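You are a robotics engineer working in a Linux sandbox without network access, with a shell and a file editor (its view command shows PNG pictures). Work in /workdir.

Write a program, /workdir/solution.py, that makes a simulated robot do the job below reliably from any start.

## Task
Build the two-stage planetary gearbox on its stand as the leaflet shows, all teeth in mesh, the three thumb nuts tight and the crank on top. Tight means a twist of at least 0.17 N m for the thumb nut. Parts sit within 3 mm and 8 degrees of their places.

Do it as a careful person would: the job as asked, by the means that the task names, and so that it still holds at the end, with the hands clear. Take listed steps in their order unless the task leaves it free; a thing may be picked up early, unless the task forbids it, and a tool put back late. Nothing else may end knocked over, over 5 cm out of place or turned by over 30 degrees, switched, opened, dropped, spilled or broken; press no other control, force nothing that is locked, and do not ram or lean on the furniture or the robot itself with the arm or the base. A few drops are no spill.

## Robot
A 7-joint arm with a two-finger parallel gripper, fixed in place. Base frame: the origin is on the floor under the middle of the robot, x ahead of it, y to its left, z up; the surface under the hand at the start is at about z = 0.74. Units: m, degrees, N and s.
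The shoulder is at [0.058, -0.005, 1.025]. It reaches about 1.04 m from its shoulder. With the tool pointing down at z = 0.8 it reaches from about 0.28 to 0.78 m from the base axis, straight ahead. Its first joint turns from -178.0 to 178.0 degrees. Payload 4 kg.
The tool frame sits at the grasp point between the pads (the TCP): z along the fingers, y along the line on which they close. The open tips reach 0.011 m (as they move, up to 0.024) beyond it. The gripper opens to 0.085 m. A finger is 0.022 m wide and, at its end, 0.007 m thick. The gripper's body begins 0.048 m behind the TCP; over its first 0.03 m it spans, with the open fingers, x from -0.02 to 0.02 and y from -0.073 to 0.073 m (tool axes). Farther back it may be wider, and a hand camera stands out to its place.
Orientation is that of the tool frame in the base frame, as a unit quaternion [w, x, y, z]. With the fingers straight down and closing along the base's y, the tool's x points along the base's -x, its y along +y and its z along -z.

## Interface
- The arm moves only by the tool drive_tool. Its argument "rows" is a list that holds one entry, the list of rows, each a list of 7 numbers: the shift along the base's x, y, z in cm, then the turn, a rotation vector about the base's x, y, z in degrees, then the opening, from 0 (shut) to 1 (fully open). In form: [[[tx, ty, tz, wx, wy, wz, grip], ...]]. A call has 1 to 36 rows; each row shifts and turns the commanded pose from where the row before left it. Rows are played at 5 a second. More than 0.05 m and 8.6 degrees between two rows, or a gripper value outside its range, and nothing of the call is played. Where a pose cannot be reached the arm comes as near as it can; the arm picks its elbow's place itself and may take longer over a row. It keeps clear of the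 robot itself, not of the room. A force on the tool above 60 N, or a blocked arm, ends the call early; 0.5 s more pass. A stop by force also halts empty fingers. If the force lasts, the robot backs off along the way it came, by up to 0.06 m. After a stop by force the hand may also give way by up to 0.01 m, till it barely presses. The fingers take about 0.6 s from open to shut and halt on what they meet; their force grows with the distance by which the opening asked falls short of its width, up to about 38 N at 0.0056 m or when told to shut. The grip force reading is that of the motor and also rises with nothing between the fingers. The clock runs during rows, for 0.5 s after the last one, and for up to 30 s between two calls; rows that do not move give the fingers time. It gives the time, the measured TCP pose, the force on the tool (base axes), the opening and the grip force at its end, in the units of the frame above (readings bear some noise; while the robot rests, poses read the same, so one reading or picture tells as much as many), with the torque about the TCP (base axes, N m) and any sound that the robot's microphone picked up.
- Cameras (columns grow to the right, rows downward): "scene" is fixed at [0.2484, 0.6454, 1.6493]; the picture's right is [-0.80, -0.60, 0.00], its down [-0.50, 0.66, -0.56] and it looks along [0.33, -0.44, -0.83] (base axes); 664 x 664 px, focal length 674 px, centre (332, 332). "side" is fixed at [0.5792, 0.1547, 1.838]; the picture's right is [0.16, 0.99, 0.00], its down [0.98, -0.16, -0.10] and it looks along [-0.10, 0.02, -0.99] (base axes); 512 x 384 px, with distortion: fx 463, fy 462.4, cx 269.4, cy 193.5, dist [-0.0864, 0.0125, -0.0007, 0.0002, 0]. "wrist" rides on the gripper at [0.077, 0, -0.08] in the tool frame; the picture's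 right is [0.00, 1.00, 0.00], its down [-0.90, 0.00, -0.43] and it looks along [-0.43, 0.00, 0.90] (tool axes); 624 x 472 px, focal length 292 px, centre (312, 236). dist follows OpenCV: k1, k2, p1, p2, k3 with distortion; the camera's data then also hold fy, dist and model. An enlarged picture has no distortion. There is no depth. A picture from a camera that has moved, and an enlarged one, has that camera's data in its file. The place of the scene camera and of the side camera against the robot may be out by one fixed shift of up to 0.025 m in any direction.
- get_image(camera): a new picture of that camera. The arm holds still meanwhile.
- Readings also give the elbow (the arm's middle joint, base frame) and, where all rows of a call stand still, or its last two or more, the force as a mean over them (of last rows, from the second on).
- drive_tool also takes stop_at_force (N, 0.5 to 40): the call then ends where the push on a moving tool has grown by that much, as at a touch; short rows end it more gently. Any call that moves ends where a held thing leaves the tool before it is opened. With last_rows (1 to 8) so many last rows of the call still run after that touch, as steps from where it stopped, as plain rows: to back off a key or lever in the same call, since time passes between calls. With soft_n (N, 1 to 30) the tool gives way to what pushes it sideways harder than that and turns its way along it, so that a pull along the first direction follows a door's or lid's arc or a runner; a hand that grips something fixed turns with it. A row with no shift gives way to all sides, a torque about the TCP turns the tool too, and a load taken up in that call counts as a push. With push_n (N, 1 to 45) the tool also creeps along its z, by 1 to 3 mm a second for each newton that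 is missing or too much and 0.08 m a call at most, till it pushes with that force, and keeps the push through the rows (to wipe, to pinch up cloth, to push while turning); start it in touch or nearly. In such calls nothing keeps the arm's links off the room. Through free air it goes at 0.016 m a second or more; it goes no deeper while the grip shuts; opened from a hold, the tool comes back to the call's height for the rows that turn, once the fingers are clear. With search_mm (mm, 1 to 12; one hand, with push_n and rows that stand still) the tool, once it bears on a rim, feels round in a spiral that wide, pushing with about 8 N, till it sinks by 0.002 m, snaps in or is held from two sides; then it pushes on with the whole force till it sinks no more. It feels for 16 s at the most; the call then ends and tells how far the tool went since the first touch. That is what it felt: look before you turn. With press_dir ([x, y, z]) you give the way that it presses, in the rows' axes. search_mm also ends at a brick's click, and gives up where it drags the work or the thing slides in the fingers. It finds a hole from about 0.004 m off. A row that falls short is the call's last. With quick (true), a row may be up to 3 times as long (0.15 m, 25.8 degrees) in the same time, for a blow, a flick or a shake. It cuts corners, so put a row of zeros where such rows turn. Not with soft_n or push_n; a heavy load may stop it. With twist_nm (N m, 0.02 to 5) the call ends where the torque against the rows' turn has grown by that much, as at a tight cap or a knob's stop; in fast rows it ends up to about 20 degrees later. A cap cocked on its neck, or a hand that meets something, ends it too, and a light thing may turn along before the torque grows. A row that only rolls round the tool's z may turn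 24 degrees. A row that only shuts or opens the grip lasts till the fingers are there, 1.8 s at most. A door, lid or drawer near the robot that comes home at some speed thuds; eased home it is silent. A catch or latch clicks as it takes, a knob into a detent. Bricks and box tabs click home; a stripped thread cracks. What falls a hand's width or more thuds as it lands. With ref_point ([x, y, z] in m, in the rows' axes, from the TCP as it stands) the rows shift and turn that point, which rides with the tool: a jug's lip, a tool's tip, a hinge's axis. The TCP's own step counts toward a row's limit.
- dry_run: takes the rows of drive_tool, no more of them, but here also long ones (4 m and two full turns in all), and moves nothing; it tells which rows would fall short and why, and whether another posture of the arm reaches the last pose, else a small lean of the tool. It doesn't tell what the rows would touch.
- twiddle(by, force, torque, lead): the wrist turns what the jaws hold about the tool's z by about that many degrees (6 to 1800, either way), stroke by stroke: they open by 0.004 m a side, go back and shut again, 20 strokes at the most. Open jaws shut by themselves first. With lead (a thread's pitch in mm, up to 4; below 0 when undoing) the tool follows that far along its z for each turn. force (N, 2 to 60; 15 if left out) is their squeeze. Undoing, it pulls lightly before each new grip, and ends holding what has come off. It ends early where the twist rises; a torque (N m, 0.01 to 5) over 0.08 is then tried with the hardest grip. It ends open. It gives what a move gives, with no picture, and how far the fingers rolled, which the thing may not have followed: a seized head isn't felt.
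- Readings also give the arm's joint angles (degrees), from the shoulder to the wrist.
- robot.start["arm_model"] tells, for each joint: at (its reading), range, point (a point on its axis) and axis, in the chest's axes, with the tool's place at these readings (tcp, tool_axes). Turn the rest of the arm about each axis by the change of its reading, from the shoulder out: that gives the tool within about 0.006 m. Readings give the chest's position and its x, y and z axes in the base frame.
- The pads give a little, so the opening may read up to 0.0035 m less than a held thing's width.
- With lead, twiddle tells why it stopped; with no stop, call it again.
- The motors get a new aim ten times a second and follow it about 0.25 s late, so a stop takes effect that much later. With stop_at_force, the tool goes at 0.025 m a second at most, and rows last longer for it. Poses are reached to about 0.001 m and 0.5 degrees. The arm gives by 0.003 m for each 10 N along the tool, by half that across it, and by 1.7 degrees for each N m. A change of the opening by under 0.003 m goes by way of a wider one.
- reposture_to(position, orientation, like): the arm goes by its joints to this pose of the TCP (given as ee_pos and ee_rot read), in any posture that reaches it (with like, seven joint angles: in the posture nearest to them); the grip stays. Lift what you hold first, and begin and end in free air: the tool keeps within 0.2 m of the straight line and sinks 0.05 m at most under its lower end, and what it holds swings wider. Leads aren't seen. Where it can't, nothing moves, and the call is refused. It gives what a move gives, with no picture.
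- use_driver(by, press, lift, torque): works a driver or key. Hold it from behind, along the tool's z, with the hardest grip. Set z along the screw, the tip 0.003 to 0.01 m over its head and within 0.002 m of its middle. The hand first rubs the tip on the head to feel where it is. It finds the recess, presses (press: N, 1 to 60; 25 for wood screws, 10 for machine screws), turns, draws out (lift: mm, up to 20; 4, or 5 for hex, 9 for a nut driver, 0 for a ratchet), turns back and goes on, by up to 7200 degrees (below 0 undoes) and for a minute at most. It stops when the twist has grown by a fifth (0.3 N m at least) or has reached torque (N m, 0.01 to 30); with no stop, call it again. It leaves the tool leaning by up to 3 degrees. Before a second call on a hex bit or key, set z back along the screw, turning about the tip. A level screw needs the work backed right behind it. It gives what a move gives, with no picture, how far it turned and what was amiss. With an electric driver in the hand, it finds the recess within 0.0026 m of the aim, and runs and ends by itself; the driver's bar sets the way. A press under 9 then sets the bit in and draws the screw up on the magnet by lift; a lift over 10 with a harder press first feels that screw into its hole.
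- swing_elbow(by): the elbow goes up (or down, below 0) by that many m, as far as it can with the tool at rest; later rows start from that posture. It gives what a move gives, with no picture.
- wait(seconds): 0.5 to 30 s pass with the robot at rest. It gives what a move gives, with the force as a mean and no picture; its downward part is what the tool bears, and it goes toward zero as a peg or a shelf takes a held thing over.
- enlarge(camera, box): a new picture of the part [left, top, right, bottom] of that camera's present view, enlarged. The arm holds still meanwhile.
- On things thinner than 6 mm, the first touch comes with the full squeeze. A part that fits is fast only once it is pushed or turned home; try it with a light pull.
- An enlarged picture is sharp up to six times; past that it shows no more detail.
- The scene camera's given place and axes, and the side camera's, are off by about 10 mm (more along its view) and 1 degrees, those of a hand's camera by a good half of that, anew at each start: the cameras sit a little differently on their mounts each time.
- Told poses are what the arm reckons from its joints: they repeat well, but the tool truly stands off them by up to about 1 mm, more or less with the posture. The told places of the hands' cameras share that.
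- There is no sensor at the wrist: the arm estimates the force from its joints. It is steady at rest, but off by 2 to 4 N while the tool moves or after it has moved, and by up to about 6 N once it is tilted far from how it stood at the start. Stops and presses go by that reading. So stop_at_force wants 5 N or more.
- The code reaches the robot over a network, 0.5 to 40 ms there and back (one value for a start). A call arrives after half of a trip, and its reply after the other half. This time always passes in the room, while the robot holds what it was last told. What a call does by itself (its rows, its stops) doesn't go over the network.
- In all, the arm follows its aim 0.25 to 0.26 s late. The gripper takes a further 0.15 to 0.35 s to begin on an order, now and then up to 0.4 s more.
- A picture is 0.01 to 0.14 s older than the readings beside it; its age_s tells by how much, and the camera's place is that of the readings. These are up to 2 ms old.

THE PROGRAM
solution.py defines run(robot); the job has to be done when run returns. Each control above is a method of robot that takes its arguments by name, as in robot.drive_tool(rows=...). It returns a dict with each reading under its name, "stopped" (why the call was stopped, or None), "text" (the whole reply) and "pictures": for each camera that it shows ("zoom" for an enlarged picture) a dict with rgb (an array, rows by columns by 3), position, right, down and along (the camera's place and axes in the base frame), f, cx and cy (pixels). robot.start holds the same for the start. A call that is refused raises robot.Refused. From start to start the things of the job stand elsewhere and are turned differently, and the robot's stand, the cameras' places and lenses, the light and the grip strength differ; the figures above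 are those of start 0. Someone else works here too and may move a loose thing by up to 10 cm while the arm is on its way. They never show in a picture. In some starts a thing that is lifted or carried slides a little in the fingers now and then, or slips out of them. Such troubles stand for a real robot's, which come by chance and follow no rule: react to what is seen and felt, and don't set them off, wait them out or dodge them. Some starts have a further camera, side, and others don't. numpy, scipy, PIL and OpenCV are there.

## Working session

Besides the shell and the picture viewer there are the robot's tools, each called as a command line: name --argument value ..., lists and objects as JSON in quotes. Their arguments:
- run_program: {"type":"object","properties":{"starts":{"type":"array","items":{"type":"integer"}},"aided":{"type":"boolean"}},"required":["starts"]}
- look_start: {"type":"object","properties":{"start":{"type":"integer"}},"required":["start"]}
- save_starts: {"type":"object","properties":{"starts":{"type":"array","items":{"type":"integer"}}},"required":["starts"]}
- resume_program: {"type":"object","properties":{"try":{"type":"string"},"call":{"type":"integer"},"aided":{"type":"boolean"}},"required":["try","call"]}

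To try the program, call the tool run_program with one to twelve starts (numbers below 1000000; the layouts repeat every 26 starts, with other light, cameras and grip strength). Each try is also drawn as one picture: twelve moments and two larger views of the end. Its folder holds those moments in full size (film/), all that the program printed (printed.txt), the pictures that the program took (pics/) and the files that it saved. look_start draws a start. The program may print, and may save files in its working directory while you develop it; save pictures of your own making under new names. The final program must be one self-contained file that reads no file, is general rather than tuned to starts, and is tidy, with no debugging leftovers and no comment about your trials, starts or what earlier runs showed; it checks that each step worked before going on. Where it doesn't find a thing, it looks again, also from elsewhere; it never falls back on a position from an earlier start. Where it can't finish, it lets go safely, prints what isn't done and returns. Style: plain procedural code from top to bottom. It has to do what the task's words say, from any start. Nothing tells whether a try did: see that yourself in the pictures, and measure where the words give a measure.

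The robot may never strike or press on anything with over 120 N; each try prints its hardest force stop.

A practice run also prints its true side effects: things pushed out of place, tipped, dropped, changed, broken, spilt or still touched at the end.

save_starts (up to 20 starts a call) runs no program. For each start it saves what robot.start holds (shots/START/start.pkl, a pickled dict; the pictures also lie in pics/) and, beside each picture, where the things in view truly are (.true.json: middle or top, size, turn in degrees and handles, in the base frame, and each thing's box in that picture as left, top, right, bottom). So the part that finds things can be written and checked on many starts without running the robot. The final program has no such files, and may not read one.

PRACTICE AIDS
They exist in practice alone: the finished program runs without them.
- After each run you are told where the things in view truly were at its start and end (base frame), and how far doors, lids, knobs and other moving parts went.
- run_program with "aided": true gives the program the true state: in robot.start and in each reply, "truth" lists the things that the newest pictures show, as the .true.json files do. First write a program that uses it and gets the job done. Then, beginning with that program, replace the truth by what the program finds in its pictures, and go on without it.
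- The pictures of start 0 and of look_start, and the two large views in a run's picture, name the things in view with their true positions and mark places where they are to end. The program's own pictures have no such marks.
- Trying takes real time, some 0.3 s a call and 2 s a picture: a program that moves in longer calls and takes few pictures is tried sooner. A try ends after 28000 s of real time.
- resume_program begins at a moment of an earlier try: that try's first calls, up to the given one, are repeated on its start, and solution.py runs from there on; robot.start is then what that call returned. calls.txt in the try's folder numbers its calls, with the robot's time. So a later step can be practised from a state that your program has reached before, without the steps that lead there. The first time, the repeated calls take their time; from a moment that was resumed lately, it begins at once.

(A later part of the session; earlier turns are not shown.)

```bash
cd /workdir; cat src/e_stray.py src/f_handle.py
```

```text
# ---------------------------------------------------------------- finding a part that has fallen

# The angles by which a part may be tipped over when it lies on level ground.
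RESTS = {"planet": (0, 90, 135, 180), "sun": (0, 90, 120, 180), "spacer": (0, 90), "nut": (0, 90, 180),
         "carrier": (0, 180), "ring": (0,), "crank": (0,)}


def stain(view, kind):
    """Where a picture shows a kind's colour, and where a known thing of that colour is in the way."""
    colour, scale = COLOUR[kind], pixels_per_mm(view, back_project(view, [312, 236], table_level()))
    small = cv2.resize(view["rgb"], None, fx=min(1, 1.5 / scale), fy=min(1, 1.5 / scale), interpolation=cv2.INTER_AREA)
    mask = cv2.resize(np.float32(colour_masks(small / cell["grey"], min(scale, 1.5))[colour]), view["rgb"].shape[1::-1])
    clouds = [body(p) for p in cell["loose"] + cell["built"] if COLOUR[p["kind"]] == colour]
    x, y, z = models["stand"]["cloud"].T
    alike = {"blue": (z > -4) & (z < 9), "dark": (z > 9) | (np.abs(x) > 86) | (np.abs(y) > 101),
             "white": (z > 9) | (x < -65)}
    if colour in alike:
        clouds.append(apply(cell["stand"], models["stand"]["cloud"][alike[colour]]))
    taken = taken_up(view, clouds)
    return mask * (1 - taken), taken


def stain_places(view, kind):
    """Points just above the ground behind the largest stains of a kind's colour."""
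    mask, places = stain(view, kind)[0], []
    size = 0.4 * models[kind]["span"] * pixels_per_mm(view, back_project(view, [312, 236], table_level()))
    for _ in range(2):
        filled = cv2.GaussianBlur(mask, (0, 0), size, borderType=cv2.BORDER_CONSTANT)
        pixel = np.unravel_index(filled.argmax(), filled.shape)[::-1]
        place = back_project(view, pixel, cell["stand"][0][2] + 15)
        if not on_plate(place):
            place = back_project(view, pixel, table_level() + 10)
        if filled.max() > 0.12 and on_table(place):
            places.append(place)
        cv2.circle(mask, tuple(map(int, pixel)), int(4 * size), 0, -1)
    return places


def stain_middle(views, masks, kind, point):
    """The middle of the space near a point that all pictures show in the part's colour."""
    span = models[kind]["span"]
    across, heights = spread(span + 30, 3), np.arange(table_level(), table_level() + 115, 3)
    space = np.stack(np.meshgrid(point[0] + across, point[1] + across, heights), axis=-1)
    filled = np.float32(~buried(space, 0))
    for view, mask in zip(views, masks):
        filled *= sample(mask, project(view, space).reshape(len(across), -1, 2)).reshape(filled.shape)
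    middle = space[np.unravel_index(gaussian_filter(filled, span / 7, mode="constant").argmax(), filled.shape)]
    for reach in (2, 1.5, 1.2):
        weights = filled ** 2 * (np.linalg.norm(space - middle, axis=-1) < reach * span)
        middle = (space * weights[..., None]).sum(axis=(0, 1, 2)) / max(weights.sum(), 1e-30)
    return middle


def buried(points, depth):
    """Which points lie at least so deep in the table, the stand or a built part."""
    inside = points[..., 2] < table_level() - depth
    for thing in fixed_things():
        if np.linalg.norm(points.reshape(-1, 3)[0] - thing["pose"][0]) < 250:
            inside |= within(models[thing["kind"]], apply(inverse(thing["pose"]), points), depth)
    return inside


def attitudes(kind, tilts, step):
    """Orientations spread over all the ways in which a part may be tipped by these angles."""
    spins = [0] if kind == "spacer" else np.arange(0, {"sun": 30}.get(kind, SYMMETRY[kind]), step)
    return [rotation(rot_z(way)[:, 0] * tilt) @ rot_z(spin) for tilt in tilts for spin in spins
            for way in np.linspace(0, 360, max(1, round(24 * np.sin(np.radians(tilt)))), endpoint=False)]


def colour_fits(views, masks, kind, middles, turns):
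    """For many poses, how well the part would lie in its colour and clear of other things."""
    cloud = models[kind]["cloud"] - models[kind]["middle"]
    points = middles[:, None] + cloud[np.linspace(0, len(cloud) - 1, 90).astype(int)] @ turns.transpose(0, 2, 1)
    fills = [sample(mask, project(view, points)).mean(axis=1) for view, mask in zip(views, masks)]
    return np.mean(fills, axis=0) - 2 * buried(points, 2).mean(axis=1)


def coloured_poses(views, masks, kind, middle):
    """The poses about a middle that suit the part's colour best, each improved by trial."""
    model, chance = models[kind], np.random.default_rng(0)
    turns = np.array(attitudes(kind, range(0, 91 if kind in EITHER_WAY_UP else 181, 15), 7.5))
    middles = np.tile(middle, (len(turns), 1))
    fits = colour_fits(views, masks, kind, middles, turns)
    for size in np.geomspace(model["span"] / 7, 0.7, 40):
        trials = (middles + chance.normal(0, size, middles.shape),
                  rotation(chance.normal(0, min(2.5, 40 * size / model["span"]), middles.shape)) @ turns)
        new = colour_fits(views, masks, kind, *trials)
        better = new > fits
        middles[better], turns[better], fits[better] = trials[0][better], trials[1][better], new[better]
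        best = np.argsort(-fits)[:max(250, int(0.9 * len(fits)))]
        middles, turns, fits = middles[best], turns[best], fits[best]
    return [(p - R @ model["middle"], R) for p, R in zip(middles, turns)]


def lying_poses(kind, middle):
    """The poses in which a part may lie on level ground with its middle over a point."""
    model = models[kind]
    return [(np.r_[(middle - R @ model["middle"])[:2], ground_level(middle) - (model["cloud"] @ R[2]).min()], R)
            for R in attitudes(kind, RESTS[kind], min(7.5, 150 / model["span"]))]


def fit_any_way(views, kind, point, seeds):
    """The score and the pose of a part that lies near a point in any way."""
    others, masks, fits = fixed_things(), [], []
    for view in views:
        # What is hidden may or may not have the colour.
        mask, taken = stain(view, kind)
        hidden = np.maximum(taken, cover(view, map(body, cell["built"]), 0))
        masks.append(cv2.GaussianBlur(np.maximum(mask, 0.3 * hidden + 0.05), (0, 0), 1.2 * pixels_per_mm(view, point)))
    middle = stain_middle(views, masks, kind, point)
    guesses = list(seeds)
    for poses, shifts in ((lying_poses(kind, middle), shift_grid(1.5, 7.5, 7.5)),
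                          (coloured_poses(views, masks, kind, middle), shift_grid(1.5, 3, 3, 3))):
        poses = rank_poses(views, kind, poses, shifts, 1.5, most=100)[:25]
        guesses += rank_poses(views, kind, poses, shift_grid(1, 2, 2, 2), 1, others)[:5]
    for where in guesses:
        for reach in (4, 2):
            score, where = refine(views, kind, where, (9, 9, 9, 15, 15, 15), reach, others)
        fill = colour_fits(views, masks, kind, apply(where, [models[kind]["middle"]]), where[1][None])[0]
        sunk = buried(apply(where, models[kind]["cloud"]), 2).mean()
        log("      option", score, fill, sunk, apply(inverse(cell["stand"]), where[0]), where[1][:, 2])  # DEV
        fits.append((score * min(1, 0.6 + fill) - 2 * sunk, where))
    score, where = max(fits, key=lambda fit: fit[0])
    return score, hexagon_checked(views, where) if kind == "sun" else right_way_up(kind, where)


def right_way_up(kind, where):
    """The same pose with z upward, for a part that is the same either way up."""
    if kind in EITHER_WAY_UP and where[1][2, 2] < 0:
        return chain(where, (models[kind]["height"] * UP, rotation([180, 0, 0])))
    return where


def examine(kind, point, seeds=()):
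    """Looks at a point from several sides, and notes the part that lies there if it finds one."""
    views, outward, side = [], bearing(point - arm["shoulder"]), np.copysign(1, present_roll())
    for turn, tilts in ((100, (0, 10, 20, 35)), (0, (0, 10, 20, 35)), (0, (40, 50, 30)), (-100, (0, 10, 20, 35))):
        where = viewpoint(point, 240, outward + side * turn, tilts, 22)
        if where is not None and not travel(where):
            views.append(look(point, 2 * models[kind]["span"] + 90))
    if len(views) < 2:
        return
    dev_examine(views, kind, point, seeds)  # DEV
    score, where = fit_any_way(views, kind, point, seeds)
    for view in views:  # DEV
        dev_fit("stray", view, kind, where, score, fixed_things(), silent=True)  # DEV
    log("STRAY", kind, score, apply(inverse(cell["stand"]), where[0]), "tipped", tipped(where[1]))  # DEV
    if score > 0.55:
        if tipped(where[1]) < 4 and abs(where[0][2] - ground_level(where[0])) < 2:
            where = pose(*where[0][:2], ground_level(where[0]), heading(where[1]))
        if all(np.linalg.norm(p["pose"][0] - where[0]) > 5 for p in cell["loose"] + cell["built"] if p["kind"] == kind):
            cell["loose"].append({"kind": kind, "pose": where})


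def search(kind, near, seeds):
    """Looks for a part that has fallen or been moved: first near a point, then all over the table."""
    arm["opening"] = 1.0
    wanted, tried = count(kind) + 1, []
    near = np.array([near[0], near[1], ground_level(near)])
    for point, turn in [(near, 0), (near, 100)] + survey_points():
        known = list(cell["loose"])
        view = look_over(point, turn)
        new = [p for p in cell["loose"] if p["kind"] == kind and not any(p is q for q in known)]
        for part in new:
            forget(part)
        places = [(body(p).mean(axis=0), [p["pose"]]) for p in new]
        places += [(place, []) for place in (stain_places(view, kind) if view else [])]
        for place, spotted in places + [(seed[0], []) for seed in seeds[:1] if point is near]:
            if sum(np.linalg.norm(place - p) < 25 for p in tried) < 2:
                tried.append(place)
                examine(kind, place, spotted + [seed for seed in seeds if np.linalg.norm(seed[0] - place) < 70])
                if count(kind) >= wanted:
                    return True
    return False


# ---------------------------------------------------------------- taking parts up

# For an upright part: the width between the pads, and the height of the finger tips over its underside.
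GRIPS = {"planet": (15, 12.5), "sun": (14, 22.8), "spacer": (15, 6), "nut": (24.5, 5),
         "carrier": (14, 1.5), "ring": (14.6, 1.5), "crank": (26, 1.5)}
# For a tumbled part: x, z and width of the round places at which it may be pinched.
WAISTS = {"planet": ((0, 16, 15), (0, 5, 33.3)), "sun": ((0, 25.5, 14), (0, 16, 20), (0, 5, 33.3)),
          "spacer": ((0, 10, 15), (0, 15, 15)), "nut": ((0, 8.5, 24.5),),
          "crank": ((0, 4, 26), (36, 22, 13), (-26, 10, 22))}
# How far the hand may lean, as a rotation vector in the frame of its heading.
LEAN_RANGE = np.array([[-25, -55, 0], [25, 36, 0]])
APPROACH = 60.0


def grip_places(kind):
    """Where the fingers close on a part that is to be fitted, as poses in its frame."""
    if kind == "carrier":
        return [chain(pose(yaw=a), pose(24.5, yaw=turn)) for a in STUDS for turn in (0, 180)]
    if kind == "ring":
        return [chain(pose(yaw=a + b), pose(49.7, yaw=turn)) for a in STUDS for b in (-30, 30) for turn in (-90, 90)]
    return [pose(yaw=a) for a in range(0, 360, {"sun": 60, "crank": 180}.get(kind, 15))]


def hand_lean(R):
    return rot_z(-heading(R)) @ lean(R)


def may_lean(R):
    return tipped(R) < 60 and np.allclose(np.clip(hand_lean(R), *LEAN_RANGE), hand_lean(R), atol=0.5)


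def usual_grips(part):
    """Grips from above, as (effort, the hand's pose in the part's frame, width); a far part needs a tilted hand."""
    kind = part["kind"]
    gap, height = GRIPS[kind]
    for tilt in (0, 15, 25, 35, 45, 52):
        for place in grip_places(kind):
            for offset in (0, -5, 5) if kind in ("spacer", "nut") and tilt == 0 else (0,):
                corner = pose(offset - 11 * (1 - tilt / 45), 0, height, pitch=-tilt)
                yield tilt + 40 * (tilt > 0) + abs(offset), chain(place, corner, pose(11, 0, finger_tip(gap))), gap


def other_grips(part):
    """Grips from any side, easier the more nearly they let the hand stand the part up."""
    kind = part["kind"]
    pinches = [(pose(x, 0, z, yaw), gap) for x, z, gap in WAISTS.get(kind, ()) for yaw in range(0, 360, 15)]
    for pinch, gap in pinches or [(shifted(place, 4 * UP), GRIPS[kind][0]) for place in grip_places(kind)]:
        for pitch in np.arange(-180, 180, 9):
            turn = chain(pinch, pose(pitch=pitch))
            for offset, depth in product((0, -6, 6), (2, 5, 9)) if may_lean(part["pose"][1] @ turn[1]) else ():
                grip = chain(turn, pose(offset, 0, finger_tip(gap) - depth))
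                held = {"kind": kind, "pose": inverse(grip), "width": gap}
                x, y, z = (body(held) + finger_tip(gap) * UP).T
                if not ((np.abs(x) < 12) & (z > -1) & ((z > 45) | (np.abs(np.abs(y) - gap / 2 - 10.7) < 10))).any():
                    left = dict(held, pose=chain(standing(held), held["pose"]))
                    effort = tipped(left["pose"][1]) + 2 * body(left)[:, 2].min()
                    yield effort + abs(offset) + 2 * (9 - depth) + abs(pitch) / 9, grip, gap


def standing(held):
    """The hand's pose that puts a held part down on the origin, as nearly upright as the hand can lean."""
    R = rotation(np.clip(-lean(held["pose"][1]), *LEAN_RANGE))
    points = body(held) @ R.T
    lowest = min(points[:, 2].min(), (pad_corners(held["width"]) @ R[2]).min() - 1.5)
    return -np.r_[points[:, :2].mean(axis=0), lowest], R


def backed_off(where, distance):
    return chain(where, pose(z=distance))


def lift_height(part):
    """How far to lift a part to have it clear of the pins."""
    points = body(part)
    over_pins = cell["stand"][0][2] + AXLE_TIP + 10 - points[:, 2].min()
    return max(APPROACH, over_pins * on_plate(points).any())


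def easiest(part, grips):
    """The plan for the grip that is within reach and has the most room for the least effort; or None."""
    tree, options, best, rise = obstacles(part), [], None, lift_height(part)
    for effort, grip, gap in grips:
        goal = chain(part["pose"], grip)
        if (may_lean(goal[1]) and all(p[2] > ground_level(p) + 0.8 for p in apply(goal, pad_corners(gap)))
                and all(usable(p) for p in (goal, backed_off(goal, APPROACH), shifted(goal, rise * UP)))):
            effort += abs(roll(goal) - present_roll()) / 30 + abs(roll(goal)) / 30 + abs(hand_lean(goal[1])[0])
            effort += 60 * sum(np.linalg.norm(goal[0] - p) + np.linalg.norm(turn_between(goal[1], R)) / 4 < 8
                               for p, R in cell["blocked"])
            options.append((effort, grip, goal, gap))
    for effort, grip, goal, gap in sorted(options, key=lambda option: option[0]):
        if best and effort > best["cost"]:
            break
        track = [backed_off(goal, d) for d in (0, 7, 15, 25, 40, APPROACH)] + [shifted(goal, d * UP) for d in (20, 50)]
        for spare in (10, 6):
            room = clearance(tree, track, gap + spare)
            cost = effort + 10 - spare + 3 * max(0, 7 - room) + 10 * max(0, 3 - room)
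            if room > 0.5 and (not best or cost < best["cost"]):
                best = {"part": part, "grip": grip, "width": gap, "spare": spare, "cost": cost}
                best["room"] = room  # DEV
    return best


def plan_grip(part):
    return easiest(part, usual_grips(part)) or easiest(part, other_grips(part))


def miss(part):
    """Notes that a part isn't where it was last known to be."""
    forget(part)
    cell["missing"] = part


def holding():
    """Whether the part is still between the fingers."""
    if arm["held"] and width() < 5:
        log("LOST", arm["held"]["kind"], width(), apply(inverse(cell["stand"]), in_hand()[0]["pose"][0]))  # DEV
        miss(in_hand()[0])
        arm["held"] = None
    return arm["held"] is not None


def close_up(part):
    """Corrects a loose part's pose by a close look; tells whether it is about where it was thought to be."""
    kind, before = part["kind"], part["pose"]
    view = look(body(part).mean(axis=0), 2 * models[kind]["span"] + 36)
    swing = 12 if tipped(before[1]) < 10 else 0
    score, seen = locate(view, kind, before, 8, swing, fixed_things(), (5, 5, 0.15, 0.05, 0.05, 10 if swing else 1))
    dev_fit("close", view, kind, seen, score, fixed_things())  # DEV
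    log("   moved", seen[0] - before[0])  # DEV
    if score < 0.55:
        miss(part)
        return False
    part["pose"] = hexagon_checked([view], seen) if kind == "sun" and swing else seen
    return np.linalg.norm(seen[0] - before[0]) < 5 and np.linalg.norm(turn_between(part["pose"][1], before[1])) < 15


def pick(plan):
    """Takes a close look at a part, lowers the open fingers around it, grips it and lifts it."""
    part, gap = plan["part"], plan["width"]
    arm["opening"] = (gap + plan["spare"]) / 85
    if travel(backed_off(chain(part["pose"], plan["grip"]), APPROACH)) or not close_up(part):
        return
    goal = chain(part["pose"], plan["grip"])
    x, _, z = apply(inverse(goal), body(part)).T
    stopped = move(backed_off(goal, z[np.abs(x) < 20].max() + finger_tip(gap) + 8), 15)
    if stopped or move(goal, 4, rest=0, stop_at_force=8):
        cell["blocked"].append(goal)
    else:
        log("   at grip", apply(inverse(goal), hand()[0]), turn_between(goal[1], hand()[1]))  # DEV
        where = chain(inverse(hand()), part["pose"])
        where[0][1] = inverse(plan["grip"])[0][1]
        set_fingers(0)
        log("   gripped", width(), arm["reading"]["contact_force"])  # DEV
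        if -5 < width() - gap < 3:
            forget(part)
            arm["held"] = {"kind": part["kind"], "pose": where, "width": gap}
            dev_picked()  # DEV
            slide(lift_height(part) * UP, 6 if on_plate(goal[0]) else 12)
            return
        cell["blocked"].append(goal)
        set_fingers(gap + plan["spare"])
    move(backed_off(goal, APPROACH), 15)
    miss(part)


def take(kind):
    """Picks up the easiest part of a kind; one that has fallen on the stand or has tumbled comes first."""
    parts = [part for part in cell["loose"] if part["kind"] == kind]
    parts = [part for part in parts if on_plate(body(part)).any()] or parts
    plans = [plan for plan in map(plan_grip, parts) if plan]
    if plans:
        plan = min(plans, key=lambda option: (tipped(option["part"]["pose"][1]) < 5, option["cost"]))
        log("PICK", kind, apply(inverse(cell["stand"]), plan["part"]["pose"][0]), "tipped", round(tipped(plan["part"]["pose"][1])), "hand", hand_lean(plan["part"]["pose"][1] @ plan["grip"][1])[:2].round(), "width", plan["width"], "room", plan["room"], "cost", plan["cost"])  # DEV
        pick(plan)
    else:
        log("NO PLAN", kind, len(parts))  # DEV
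        miss(parts[0] if parts else {"kind": kind, "pose": cell["stand"]})


def measure_held(view):
    """Finds how the part sits between the fingers now: as it was gripped, unless it shows to have slid."""
    kind, before = arm["held"]["kind"], arm["held"]["pose"]
    views = [seen_from(hand(), view)]
    pads = 3 - finger_tip(width())
    swing = {"planet": 15, "nut": 13, "crank": 15}.get(kind, 0)
    turns = [spun(before, a) for a in spread(swing, 45 / models[kind]["span"])]
    near = rank_poses(views, kind, turns, shift_grid(0.4, 3, 1.6), 0.4)[0]
    tips = [chain(pose(z=pads, pitch=a), pose(z=-pads), (before[0], R)) for a in spread(24, 4) for R in (before[1], near[1])]
    far = rank_poses(views, kind, tips, shift_grid(0.8, 10, 1, 8), 0.8)[0]
    score, seen = max((refine(views, kind, guess, (5, 2, 5, 2, 5, 5), 1.2) for guess in (near, far)),
                      key=lambda fit: fit[0])
    log("   free", score, seen[0] - before[0], turn_between(before[1], seen[1]))  # DEV
    if abs(seen[0][2] - before[0][2]) < 1.5 and tipped(before[1].T @ seen[1]) < 2.5:
        score, seen = refine(views, kind, near, (1, 1, 0.15, 0.5, 0.5, 3), 0.8)
    dev_fit("held", views[0], kind, seen, score)  # DEV
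    log("   in hand", seen[0] - before[0], turn_between(before[1], seen[1]))  # DEV
    if score > 0.5:
        arm["held"]["pose"] = seen


def sits_well():
    """Whether the held part is upright, at the right height and, if it is a nut, in the middle."""
    kind, where = arm["held"]["kind"], arm["held"]["pose"]
    gap, height = GRIPS[kind]
    tips = apply(inverse(where), [0, 0, -finger_tip(gap)])
    return (tipped(where[1]) < 3 and -1.5 < tips[2] - height < 3 and -5 < width() - gap < 3
            and (kind != "nut" or np.hypot(*tips[:2]) < 2))


def best_goal(goals, rise, tree):
    """Of hand poses to come down to, the one that is easy to reach and has most room: (cost, room, index)."""
    options = []
    for index, goal in enumerate(goals):
        if usable(goal, 5) and usable(shifted(goal, rise * UP), 5):
            room = clearance(tree, [shifted(goal, d * UP) for d in np.arange(0, rise, 8)], arm["held"]["width"] + 6)
            effort = abs(roll(goal) - present_roll()) / 60 + abs(roll(goal)) / 60
            options.append((effort + 4 * max(0, 8 - room), room, index))
    return min(options, default=(np.inf, -np.inf, 0))


def let_go(spare, shift):
    """Opens the fingers by so much and draws them away."""
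    set_fingers(max(arm["held"]["width"], width()) + spare)
    arm["held"] = None
    slide(shift)


def free_places(kind, near):
    """Points of the table, nearest first, where a part has room and the upright hand reaches it."""
    tree, size = obstacles(), max(models[kind]["span"], models[kind]["height"])
    x, y = (g.ravel() for g in np.meshgrid(np.arange(-240, 80, 15.0), np.arange(-480, 480, 15.0)))
    points = apply(cell["stand"], np.c_[x, y, np.full(len(x), TABLE)])
    room = tree.query(points + 10 * UP)[0] - size
    ranked = [(np.linalg.norm(p - near) + 15 * max(0, 35 - r), *p) for p, r in zip(points, room)
              if r > 8 and not on_plate(p) and cv2.pointPolygonTest(cell["field"], (p[0], p[1]), True) > size / 2
              and in_reach(pose(*(p + (APPROACH + 50) * UP)), 45)]
    return np.array(sorted(ranked)).reshape(-1, 4)[:, 1:]


def set_aside():
    """Stands the held part on a free place of the table, or lays it there if the hand can't turn it so far."""
    kind, near = arm["held"]["kind"], hand()[0]
    for near in free_places(kind, near)[:1]:
        look_over(near)
    if not holding():
        return
    tree = obstacles()
    for point in free_places(kind, near)[:80]:
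        frames = [pose(*point, yaw) for yaw in range(0, 360, 20)]
        _, room, index = best_goal([chain(frame, standing(arm["held"])) for frame in frames], APPROACH, tree)
        if room > 7:
            break
    else:
        return
    log("ASIDE", apply(inverse(cell["stand"]), point), "hand", lean(standing(arm["held"])[1])[:2].round())  # DEV
    if travel(shifted(chain(frames[index], standing(arm["held"])), 30 * UP)) or not holding():
        return
    measure_held(look(body(in_hand()[0]).mean(axis=0), 2 * models[kind]["span"] + 30))
    goal = chain(frames[index], standing(arm["held"]))
    if holding() and not move(shifted(goal, 9 * UP), 12, rest=0):
        move(shifted(goal, -0.5 * UP), 2, rest=0, stop_at_force=6)
    if holding():
        part = in_hand()[0]
        if tipped(part["pose"][1]) < 5 and arm["held"]["width"] == GRIPS[kind][0]:
            cell["loose"].append({"kind": kind, "pose": pose(*part["pose"][0][:2], point[2], heading(part["pose"][1]))})
            let_go(6, APPROACH * UP)
        else:
            miss(part)
            let_go(22, APPROACH * unit(UP + goal[1][:, 2]))
```

```bash
cd /workdir; cat src/g_build.py src/w_run.py src/dev.py src/x_drop.py src/x_drop3.py mk.py off.py lg.sh t6.py t7.py
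```

```text
# ---------------------------------------------------------------- building

NUT_TRAVEL = 7.0        # from the start of the thread to the ring
NUT_TORQUE = 0.3        # N m: well over what is asked, as the wrist's estimate is rough


def leaflet_steps():
    """Each part in the leaflet's order: its place in the stand frame, the tip it goes over and its symmetry."""
    def step(kind, radius, angle, z, yaw, tip, period):
        return {"kind": kind, "tip": tip, "period": period, "place": pose(*(rot_z(angle)[:2, 0] * radius), z, yaw)}

    steps = []
    for carrier, ring, sun in ((0, 8, 7.5), (29.6, 37.8, 37.6)):
        steps.append(step("carrier", 0, 0, carrier, 60, AXLE_TIP, 120))
        steps.append(step("ring", 0, 0, ring, 0, STUD_TIP, 120))
        steps += [step("planet", PIN_CIRCLE, a + 60, carrier + 7.5, 15, carrier + PIN_TIP, 30) for a in STUDS]
        steps.append(step("sun", 0, 0, sun, 0, AXLE_TIP, 60))
        steps += [step("nut" if carrier else "spacer", STUD_CIRCLE, a, ring + 9.8, 0, STUD_TIP, 15) for a in STUDS]
    return steps + [step("crank", 0, 0, 59.8, -90, AXLE_TIP, 360)]


def last_built(kind):
    return next((p for p in reversed(cell["built"]) if p["kind"] == kind), None)


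def turned_by(part):
    """How far a built part is turned from the leaflet's picture."""
    step = part["step"]
    return wrap(heading(part["pose"][1]) - heading(cell["stand"][1] @ step["place"][1]), step["period"])


def in_the_way(where):
    """The things on the stand or over it that may hide the one with this pose."""
    return [p for p in fixed_things() + cell["loose"] + in_hand() if p["pose"] is not where and on_plate(p["pose"][0])]


def anchor(view):
    """Shifts a view so that it shows the stand at its known place; gives the arm's error in this posture."""
    others = in_the_way(cell["stand"])
    score, seen = locate(view, "stand", cell["stand"], 2.5, 0, others, (2, 2, 0.5, 0.02, 0.02, 0.1))
    dev_fit("base", view, "stand", seen, score, others)  # DEV
    error = seen[0] - cell["stand"][0] if score > 0.6 else np.zeros(3)
    log("   stand off", error)  # DEV
    view["pose"] = shifted(view["pose"], -error)
    return error


def planets_on(carrier):
    return [p for p in cell["built"] if p["kind"] == "planet" and p["pose"][0][2] > carrier["pose"][0][2]]


def follow(view, part):
    """Updates the pose of a built part that has play or may have been turned, if enough of it shows."""
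    kind, others = part["kind"], in_the_way(part["pose"])
    if len(visible_edges(view, models[kind], part["pose"], others)[0]) > 100:
        for swing, least in ((4, 0.65), (60, 0.72)):
            score, seen = locate(view, kind, part["pose"], 1.5, swing, others, (1, 1, 0.15, 0.3, 0.3, 3))
            dev_fit("follow", view, kind, seen, score, others)  # DEV
            if score > least:
                for planet in planets_on(part) if kind == "carrier" else ():
                    planet["pose"][0][:2] = chain(seen, inverse(part["pose"]), planet["pose"])[0][:2]
                part["pose"] = hexagon_checked([view], seen) if kind == "sun" else seen
                return


def seat(step):
    """Where a part has to go as things stand now, and by how much it has to be turned to mesh."""
    place, kind, phase = chain(cell["stand"], step["place"]), step["kind"], 0.0
    carrier, sun = last_built("carrier"), last_built("sun")
    if kind == "planet":
        pins = apply(carrier["pose"], [(*rot_z(a)[:2, 0] * PIN_CIRCLE, PIN_TIP - 4) for a in STUDS])
        for planet in planets_on(carrier):
            pins = np.delete(pins, np.linalg.norm(pins - planet["pose"][0], axis=1).argmin(), axis=0)
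        place[0][:2] = pins[np.linalg.norm(pins - place[0], axis=1).argmin(), :2]
        phase = wrap(-2 * turned_by(carrier), 30)
    elif kind == "sun":
        phase = wrap(4 * turned_by(carrier), 180)
    elif kind in ("carrier", "crank") and sun:
        phase = turned_by(sun)
    return place, phase


def hand_for(place):
    """The hand's pose that has the held part at this place."""
    return chain(place, inverse(arm["held"]["pose"]))


def thread_on(step):
    """Lowers the held part over its pin and onto its place; a nut only as far as its thread."""
    kind = step["kind"]
    place, phase = seat(step)
    entry = step["tip"] - step["place"][0][2]
    depth, force = (NUT_TRAVEL - 1, 6) if kind == "nut" else (0, 12)
    above = max(AXLE_TIP + 14 - step["place"][0][2], entry + 25)
    turns = np.arange(0, 360, step["period"])
    _, room, index = best_goal([hand_for(turned(place, a + phase / 2)) for a in turns], above, obstacles())
    goal = hand_for(turned(place, turns[index]))
    log("PLACE", kind, "room", room, "roll", roll(goal), "heading", wrap(heading(goal[1]) - heading(cell["stand"][1])))  # DEV
    if np.isinf(room) or travel(shifted(goal, above * UP)):
        return False
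    for x, y, twist in ((0, 0, 0), (0, 0, 0), (1, 0, 9), (-0.5, 0.9, -9), (-0.5, -0.9, 15)):
        if holding() and abs(hand()[0][2] - goal[0][2] - entry - 25) > 3:
            move(shifted(goal, (entry + 25) * UP), 12)
        if not holding():
            return False
        view = look(place[0] + (entry + 15) * UP, 170 if kind == "ring" else 120)
        measure_held(view)
        if not (holding() and sits_well()):
            break
        error = anchor(view)
        if kind in ("planet", "sun"):
            follow(view, last_built("carrier"))
        place, phase = seat(step)
        place = turned(shifted(place, error + [x, y, 0]), turns[index])
        phase += twist if kind != "ring" else 0
        goal = hand_for(turned(place, phase))
        move(shifted(goal, (entry + 3) * UP), 12)
        log("   above", hand()[0] - goal[0], turn_between(goal[1], hand()[1]), "phase", phase, arm["reading"]["contact_force"])  # DEV
        if holding() and not move(shifted(goal, (entry - 5) * UP), 2, rest=0, stop_at_force=force):
            move(shifted(goal, depth * UP), 1 if kind == "nut" else 3, rest=0, stop_at_force=force)
        log("   down", hand()[0] - goal[0], turn_between(goal[1], hand()[1]), arm["reading"]["contact_force"], arm["reading"]["ft_torque"])  # DEV
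        if holding() and hand()[0][2] - goal[0][2] < depth + 2.5:
            if kind in ("sun", "carrier", "crank") and abs(phase) > 1.5:
                move(hand_for(place), rest=0, swing=3, twist_nm=0.3)
            return holding()
    slide((goal[0][2] + above - hand()[0][2]) * UP)
    return False


def look_at_seat(part):
    """Finds at what height a part sits on its pin; gives the view and the arm's error, or None if it isn't there."""
    kind, others = part["kind"], in_the_way(part["pose"])
    level = chain(cell["stand"], part["step"]["place"])[0][2]
    view = look(part["pose"][0] + 8 * UP, {"ring": 170, "nut": 100}.get(kind, 120))
    error = anchor(view)
    guess = pose(*part["pose"][0][:2], level + 9, heading(part["pose"][1]))
    guesses = [turned(guess, a) for a in spread({"nut": 12, "planet": 15, "spacer": 0, "ring": 0}.get(kind, 6), 3)]
    found = rank_poses([view], kind, guesses, shift_grid(0.6, 1.2, 1.2, 11), 0.6, others)[0]
    score, seen = refine([view], kind, found, (1, 1, 2, 0.5, 0.5, 5), 1.0, others)
    dev_fit("built", view, kind, seen, score, others)  # DEV
    log("SEATED", kind, score, apply(inverse(cell["stand"]), seen[0]) - part["step"]["place"][0], "lean", tipped(seen[1]))  # DEV
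    if score < 0.6:
        return None
    part["pose"] = seen
    return view, error


def over_seat(part):
    return part["pose"][0][2] - chain(cell["stand"], part["step"]["place"])[0][2]


def seated(part):
    """Whether a part is down on its pin and, where that matters, turned as the leaflet shows."""
    kind, step = part["kind"], part["step"]
    return (np.linalg.norm((part["pose"][0] - seat(step)[0][0])[:2]) < 3 and tipped(part["pose"][1]) < 8
            and over_seat(part) < (NUT_TRAVEL + 8 if kind == "nut" else 3)
            and (kind not in ("carrier", "ring", "crank") or abs(turned_by(part)) < 7))


def around_nut(part, error):
    """The hand's pose with the fingers around a nut on its stud, and room for the wrist to turn either way."""
    stud = chain(cell["stand"], part["step"]["place"])[0] + error
    gap, height = GRIPS["nut"]
    turn = np.clip(present_roll(), -110, 110) - present_roll()
    return pose(*(stud + (over_seat(part) + height + finger_tip(gap)) * UP), heading(hand()[1]) + turn)


def screw_down(part):
    """Turns a nut down its stud until the twist rises, then as far as the hardest grip takes it."""
    snug = False
    for _ in range(12):
        goal = around_nut(part, np.zeros(3))
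        if np.linalg.norm((hand()[0] - goal[0])[:2]) > 4 or width() < 20:
            slide(max(0, goal[0][2] + 35 - hand()[0][2]) * UP)
            arm["opening"] = 40 / 85
            travel(shifted(goal, 35 * UP))
        if not arm["held"]:
            seen = look_at_seat(part)
            if not seen:
                return False
            move(around_nut(part, seen[1]), 5, stop_at_force=12)
        arm["held"] = None
        if snug and over_seat(part) < 2.5:
            set_fingers(0)
            move(turned(arm["aim"], -24), rest=0, swing=3, twist_nm=0.45)
            log("   last stroke", arm["reading"]["ft_torque"], arm["reading"]["stopped"], width())  # DEV
            set_fingers(40)
            return True
        angle = float(np.clip(360 * (over_seat(part) - 1.2), 250, 1800))
        stopped = call("twiddle", by=angle, lead=1.0, torque=NUT_TORQUE)["stopped"] or ""
        snug = "twist" in stopped or "too hard" in stopped
        arm.update(aim=hand(), opening=width() / 85)
    return False


def finish(part):
    """Lets go of a part on its pin, or screws it down, and looks whether it sits."""
    kind, step = part["kind"], part["step"]
    clear = max(45, AXLE_TIP + 12 - step["place"][0][2] - GRIPS[kind][1])
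    if kind == "nut":
        tight = screw_down(part)
        slide(clear * UP)
        if not tight:
            miss(part)
        return tight
    if arm["held"]:
        let_go(6, clear * UP)
    else:
        travel(viewpoint(part["pose"][0], 200, None, (0, 10, 20), 25) or hand())
    seen = look_at_seat(part)
    if not seen:
        miss(part)
        return False
    follow(seen[0], last_built("carrier") if kind == "planet" else part)
    log("   turned", turned_by(part))  # DEV
    return seated(part)


def install(step):
    """Fetches a part and fits it, doing whatever comes next until it sits; tells whether it does."""
    kind, searches = step["kind"], 0
    for _ in range(40):
        part = None
        if holding():
            if sits_well() and thread_on(step):
                part = dict(in_hand()[0], step=step)
                cell["loose"].append(part)
            elif holding():
                set_aside()
        elif cell["missing"]:
            lost, cell["missing"], searches = cell["missing"], None, searches + 1
            place = turned(*seat(step))
            on_pin = [shifted(place, h * UP) for h in (0, 9)] if on_plate(lost["pose"][0]) else []
            if searches > 10 or not search(kind, lost["pose"][0], on_pin):
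                return False
            cell["loose"][-1]["step"] = step
            part = cell["loose"][-1] if seated(cell["loose"][-1]) else None
        else:
            take(kind)
        if part and finish(part):
            forget(part)
            part["pose"][0][2] -= over_seat(part)
            cell["built"].append(part)
            return True
    return False


# ---------------------------------------------------------------- the job

def prepare():
    """Finds the stand, the leaflet and the parts."""
    if not (find_stand() and (calibrate() or calibrate())):
        return False
    find_leaflet()
    survey()
    log("survey", {k: count(k) for k in NEEDED})  # DEV
    corners = apply(cell["stand"], [(x, y, 0) for x in (-90, 90) for y in (-105, 105)])
    places = [*corners, *(part["pose"][0] for part in cell["loose"])]
    cell["field"] = cv2.convexHull(np.float32(places)[:, :2].copy())
    dev_checkpoint("survey")  # DEV
    return True


def withdraw():
    """Puts down what the hand still holds, and takes the hand clear of the work."""
    for _ in range(3):
        if holding():
            set_aside()
    travel(chain(cell["stand"], pose(-120, 0, 220, -90)))


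def run(robot):
    models.update({kind: make_model(solids) for kind, solids in shapes().items()})
    cell.update(loose=[], built=[], blocked=[], missing=None)
    start_arm(robot)
    steps = leaflet_steps()
    if prepare():
        while steps and install(steps[0]):
            dev_checkpoint(steps[0]["kind"])  # DEV
            steps.pop(0)
        withdraw()
    print("Not done: " + ", ".join(step["kind"] for step in steps) if steps else "The gearbox is built.")

import os, pickle, sys, time, traceback, base64
np.set_printoptions(precision=2, suppress=True, linewidth=220)
DEV = {"calls": 0, "views": 0, "log": None, "t0": time.time()}
def log(*a):
    if DEV["log"] is None: DEV["log"] = open("log.txt", "w")
    t = arm.get("reading", {}).get("time_s", 0)
    print(f"[{DEV['calls']} {t}]", *[round(float(x), 2) if isinstance(x, (float, np.floating)) else x for x in a], file=DEV["log"], flush=True)
def dev_call(control, arguments, reply):
    DEV["calls"] += 1
    extra = [l for l in reply["text"].split("\n") if l.split(":")[0] not in ("time_s", "ee_pos", "ee_rot", "contact_force", "ft_torque", "width", "gripper_force", "joint angles", "elbow", "chest position", "chest axes", "joints allow a turn about the tool's z of") and not l.startswith("mean force")]
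    if control not in ("enlarge", "get_image") and (reply["stopped"] or extra):
        log("   !", control, {k: v for k, v in arguments.items() if k != "rows"}, " | ".join(extra)[:400], reply.get("ee_pos"), reply.get("contact_force"), reply.get("width"))
    if "ee_pos" in reply:
        with open("trace.txt", "a") as f: print(DEV["calls"], control, reply["time_s"], reply["ee_pos"], reply["ee_rot"], reply["contact_force"], reply["ft_torque"], reply["width"], reply["joint angles"], file=f)
def dev_view(view, picture):
    DEV["views"] += 1; view["n"] = DEV["calls"]
    pickle.dump({"pic": {k: v for k, v in picture.items() if k != "rgb"}, "arm": {k: (v if k != "lens" else {"f": v["f"], "centre": v["centre"]}) for k, v in arm.items() if k not in ("robot", "reading")},
                 "reading": {k: v for k, v in arm["reading"].items() if k != "pictures"}, "cell": cell}, open(f"v{DEV['calls']:04d}.pkl", "wb"))
def draw(view, items):
    im = np.ascontiguousarray(np.clip(view["rgb"], 0, 255).astype(np.uint8)[:, :, ::-1])
    for kind, where, others in items:
        pts, _ = visible_edges(view, models[kind], where, others)
        for u in project(view, apply(where, pts)): cv2.circle(im, tuple(int(v) for v in u * 16), 8, (0, 255, 0), -1, cv2.LINE_AA, 4)
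    return im
def dev_examine(views, kind, point, seeds):
    pickle.dump({"views": [v["n"] for v in views], "kind": kind, "point": point, "seeds": list(seeds), "cell": cell}, open(f"ex{DEV['calls']:04d}.pkl", "wb"))
def dev_fit(tag, view, kind, where, score, others=(), quiet=False, silent=False):
    if quiet and score < 0.5: return
    im = draw(view, [(kind, where, others)])
    cv2.putText(im, f"{view.get('n')} {tag} {kind} {score:.2f}", (5, 18), 0, 0.6, (255, 0, 255), 2)
    DEV["fits"] = DEV.get("fits", 0) + 1
    cv2.imwrite(f"f{view.get('n', 0):04d}_{DEV['fits']}_{tag}_{kind}.jpg", im, [1, 85])
    if not silent: log("  fit", tag, kind, score, where[0], "yaw", heading(where[1]), "lean", lean(where[1])[:2])
def dev_checkpoint(tag):
    pickle.dump({"arm": {k: v for k, v in arm.items() if k not in ("robot", "reading", "lens")}, "lens": {"f": arm["lens"]["f"], "centre": arm["lens"]["centre"]}, "cell": cell, "calls": DEV["calls"]}, open(f"ck{DEV['calls']:04d}.pkl", "wb"))
    log("CHECKPOINT", tag, "real", round(time.time() - DEV["t0"]), "cpu", round(time.process_time()))
def dev_restore(robot, blob):
    d = pickle.loads(base64.b64decode(blob))
    arm.update(d["arm"], robot=robot, reading=robot.start, lens=dict(d["lens"], rgb=np.zeros((472, 624, 3), np.float32)))
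    cell.update(d["cell"]); DEV["calls"] = d["calls"]

DROP = {"chance": 0.0, "armed": None, "rng": None, "count": 0, "most": 99}
def dev_picked():
    if DROP["rng"] is None: DROP["rng"] = np.random.default_rng(int(abs(cell["stand"][0][1]) * 1000) + DEV["calls"])
    r = DROP["rng"]
    DROP["armed"] = None
    if DROP["count"] < DROP["most"] and not on_plate(hand()[0]) and r.random() < DROP["chance"]:
        DROP["armed"] = ("radius", r.uniform(5, 150)) if r.random() < 0.75 else ("rows", int(r.integers(3, 14)))
_call = call
def call(control, **arguments):
    if DROP["armed"] and control == "drive_tool" and arm["held"]:
        rows = arguments["rows"][0]; p = in_hand()[0]["pose"][0].copy(); mode, value = DROP["armed"]
        for k, row in enumerate(rows):
            p += np.array(row[:3]) * 10
            if mode == "rows": value -= 1; DROP["armed"] = (mode, value)
            if (mode == "rows" and value <= 0) or (mode == "radius" and np.linalg.norm((p - cell["stand"][0])[:2]) < value):
                DROP["armed"] = None; DROP["count"] += 1
                wide = (arm["held"]["width"] + 5) / 85
                log("INJECT", arm["held"]["kind"], mode, apply(inverse(cell["stand"]), p))
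                _call(control, rows=[rows[:k + 1] + [[0] * 6 + [wide]] * 4 + [[0] * 7] * 4])
                return dict(arm["reading"], stopped="dev drop")
        arm_rows = rows
    return _call(control, **arguments)
_run = run
def run(robot):
    try: _run(robot)
    except Exception:
        log(traceback.format_exc()); print(traceback.format_exc()[-500:])
def dev_resume():
    global start_arm, prepare, leaflet_steps
    steps = leaflet_steps
    start_arm = lambda robot: dev_restore(robot, RESUME)
    prepare = lambda: True
    leaflet_steps = lambda: steps()[len(cell["built"]):]

DROP.update(chance=0.25)
_picked = dev_picked
def dev_picked():
    DROP["chance"] = 0.0 if len(cell["built"]) < 2 else 0.25
    _picked()


DROP.update(chance=0.6, most=4)
_steps = leaflet_steps
leaflet_steps = lambda: _steps()[:4]
import sys,re,base64
# usage: mk.py final | mk.py dev main.py [checkpoint]
import glob
parts=sorted(glob.glob('src/[a-w]_*.py'))
src=''.join(open(f).read() for f in parts)
if sys.argv[1]=='final':
    src=''.join(l for l in src.splitlines(True) if not l.rstrip().endswith('# DEV'))
    src=src.rstrip()+'\n'
else:
    src+=open('src/dev.py').read()
    src+='\nRESUME = %r\n'%(base64.b64encode(open(sys.argv[3],'rb').read()) if len(sys.argv)>3 else None)
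    src+='if RESUME: dev_resume()\n'
    if len(sys.argv)>2 and sys.argv[2]!='-': src+=open('src/'+sys.argv[2]).read()
open('solution.py' if sys.argv[1]!='lib' else 'lib.py','w').write(src)
# offline helpers
from lib import *
import lib, glob, json
from PIL import Image
models.update({kind: make_model(solids) for kind, solids in shapes().items()})
lib.log = lambda *a: print(*[round(float(x), 2) if isinstance(x, (float, np.floating)) else x for x in a]) if lib.VERBOSE else None
lib.VERBOSE = False
_fit = lib.dev_fit
lib.dev_fit = lambda *a, **k: None
_idx = {}
def load(run, n, state=True):
    d = pickle.load(open(f'{run}/v{n:04d}.pkl', 'rb'))
    if run not in _idx:
        _idx[run] = [(f, json.load(open(f))) for f in sorted(glob.glob(f'{run}/pics/*.json')) if 'true' not in f]
    p = d['pic']
    def dist(j):
        j = j[1]
        return np.abs(np.array(j['position']) - p['position']).sum() * 100 + abs(j['f'] - p['f']) / 100 + abs(j['cx'] - p['cx']) / 100 + abs(j['cy'] - p['cy']) / 100 + abs(j.get('time_s', d['reading']['time_s']) - d['reading']['time_s'])
    f = min(_idx[run], key=dist)[0]
    pic = dict(p, rgb=np.array(Image.open(f[:-5] + '.png').convert('RGB')))
    arm.clear(); arm.update(d['arm'], reading=d['reading']); arm['lens'] = dict(arm['lens'], rgb=np.zeros((472, 624, 3), np.float32))
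    if state: cell.clear(); cell.update(d['cell'])
    view = make_view(pic); view['told'] = view['pose']; view['pose'] = chain(view['told'], arm['mount'])
    view['fingers'] = finger_depths(view, width()); view['n'] = n; view['file'] = f[:-5] + '.png'
    return view
def views(run):
    return [int(f[-8:-4]) for f in sorted(glob.glob(f'{run}/v*.pkl'))]
NAMES = {'planet gear': 'planet', 'sun gear': 'sun', 'planet carrier': 'carrier', 'ring gear': 'ring', 'spacer': 'spacer', 'crank': 'crank'}
def truth(s):
    return [(NAMES[t['name']], np.array(t['centre']) * 1000, t['yaw']) for t in json.load(open(f'shots/{s % 26}/pics/000_scene.true.json'))['things'] if t['name'] in NAMES]
#!/bin/bash
# short log of a run folder
grep -E "${2:-INJECT|LOST|STRAY|ASIDE|NO PLAN|PICK|CHECKPOINT|Error|File|!}" $1/log.txt | cut -c1-${3:-170}
from off import *
import sys,time
for run in sys.argv[1:]:
    s=int(run.split('start')[1]); T=truth(s)
    L=[l for l in open(run+'/log.txt')]
    a=int([l for l in L if 'fit leaflet' in l][-1].split()[0][1:]); b=int([l for l in L if 'CHECKPOINT survey' in l][0].split()[0][1:])
    loose=[]; t=time.time(); done=None
    lib.log=lambda *x: print('   ',*x) if x[0]=='GONE' else None
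    for n in views(run):
        if not a<n<=b: continue
        v=load(run,n); cell['loose']=loose
        note_parts(v); loose=cell['loose']
        if done is None and all(count(k)>=m for k,m in NEEDED.items()): done=(n-a)//2
        near=lambda f,k,c: f['kind']==k and np.linalg.norm(f['pose'][0][:2]-c[:2])<(22 if k in('ring','carrier','crank') else 5)
        false=[(f['kind'],f['pose'][0].round()) for f in loose if f['kind']!='nut' and not any(near(f,k,c) for k,c,y in T)]
        if false: print(n,'false',false)
    print(run,'done after',done,{k:count(k) for k in NEEDED},'miss',[(k,c) for k,c,y in T if not any(near(f,k,c) for f in loose)],round(time.time()-t))
from off import *
import sys,time
cases={'9':('carrier',[60,62,64,66]),'27':('nut',[496,498,500,502]),'28':('ring',[73,75,77,79]),'30':('spacer',[168,170,172,174]),'34':('ring',[71,73,75,77])}
lib.VERBOSE=True
for s in sys.argv[1:]:
    kind,ns=cases[s]; run=f'runs/012_start{s}'
    V=[load(run,n) for n in ns]
    t=time.time()
    colour_maps(V[0])
    pl=stain_places(V[0],kind)
    print(s,kind,'places',[apply(inverse(cell['stand']),p) for p in pl],'spotted',[(p['kind'],apply(inverse(cell['stand']),p['pose'][0])) for p in spot_parts(V[0])],round(time.time()-t,1))
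    if not pl: continue
    t=time.time()
    score,where=fit_any_way(V[1:],kind,pl[0],[])
    print('  ->',score,apply(inverse(cell['stand']),where[0]),where[1][:,2],round(time.time()-t,1))
    cv2.imwrite(f'tmp/stray{s}.png',np.hstack([draw(v,[(kind,where,fixed_things())]) for v in V]))
```

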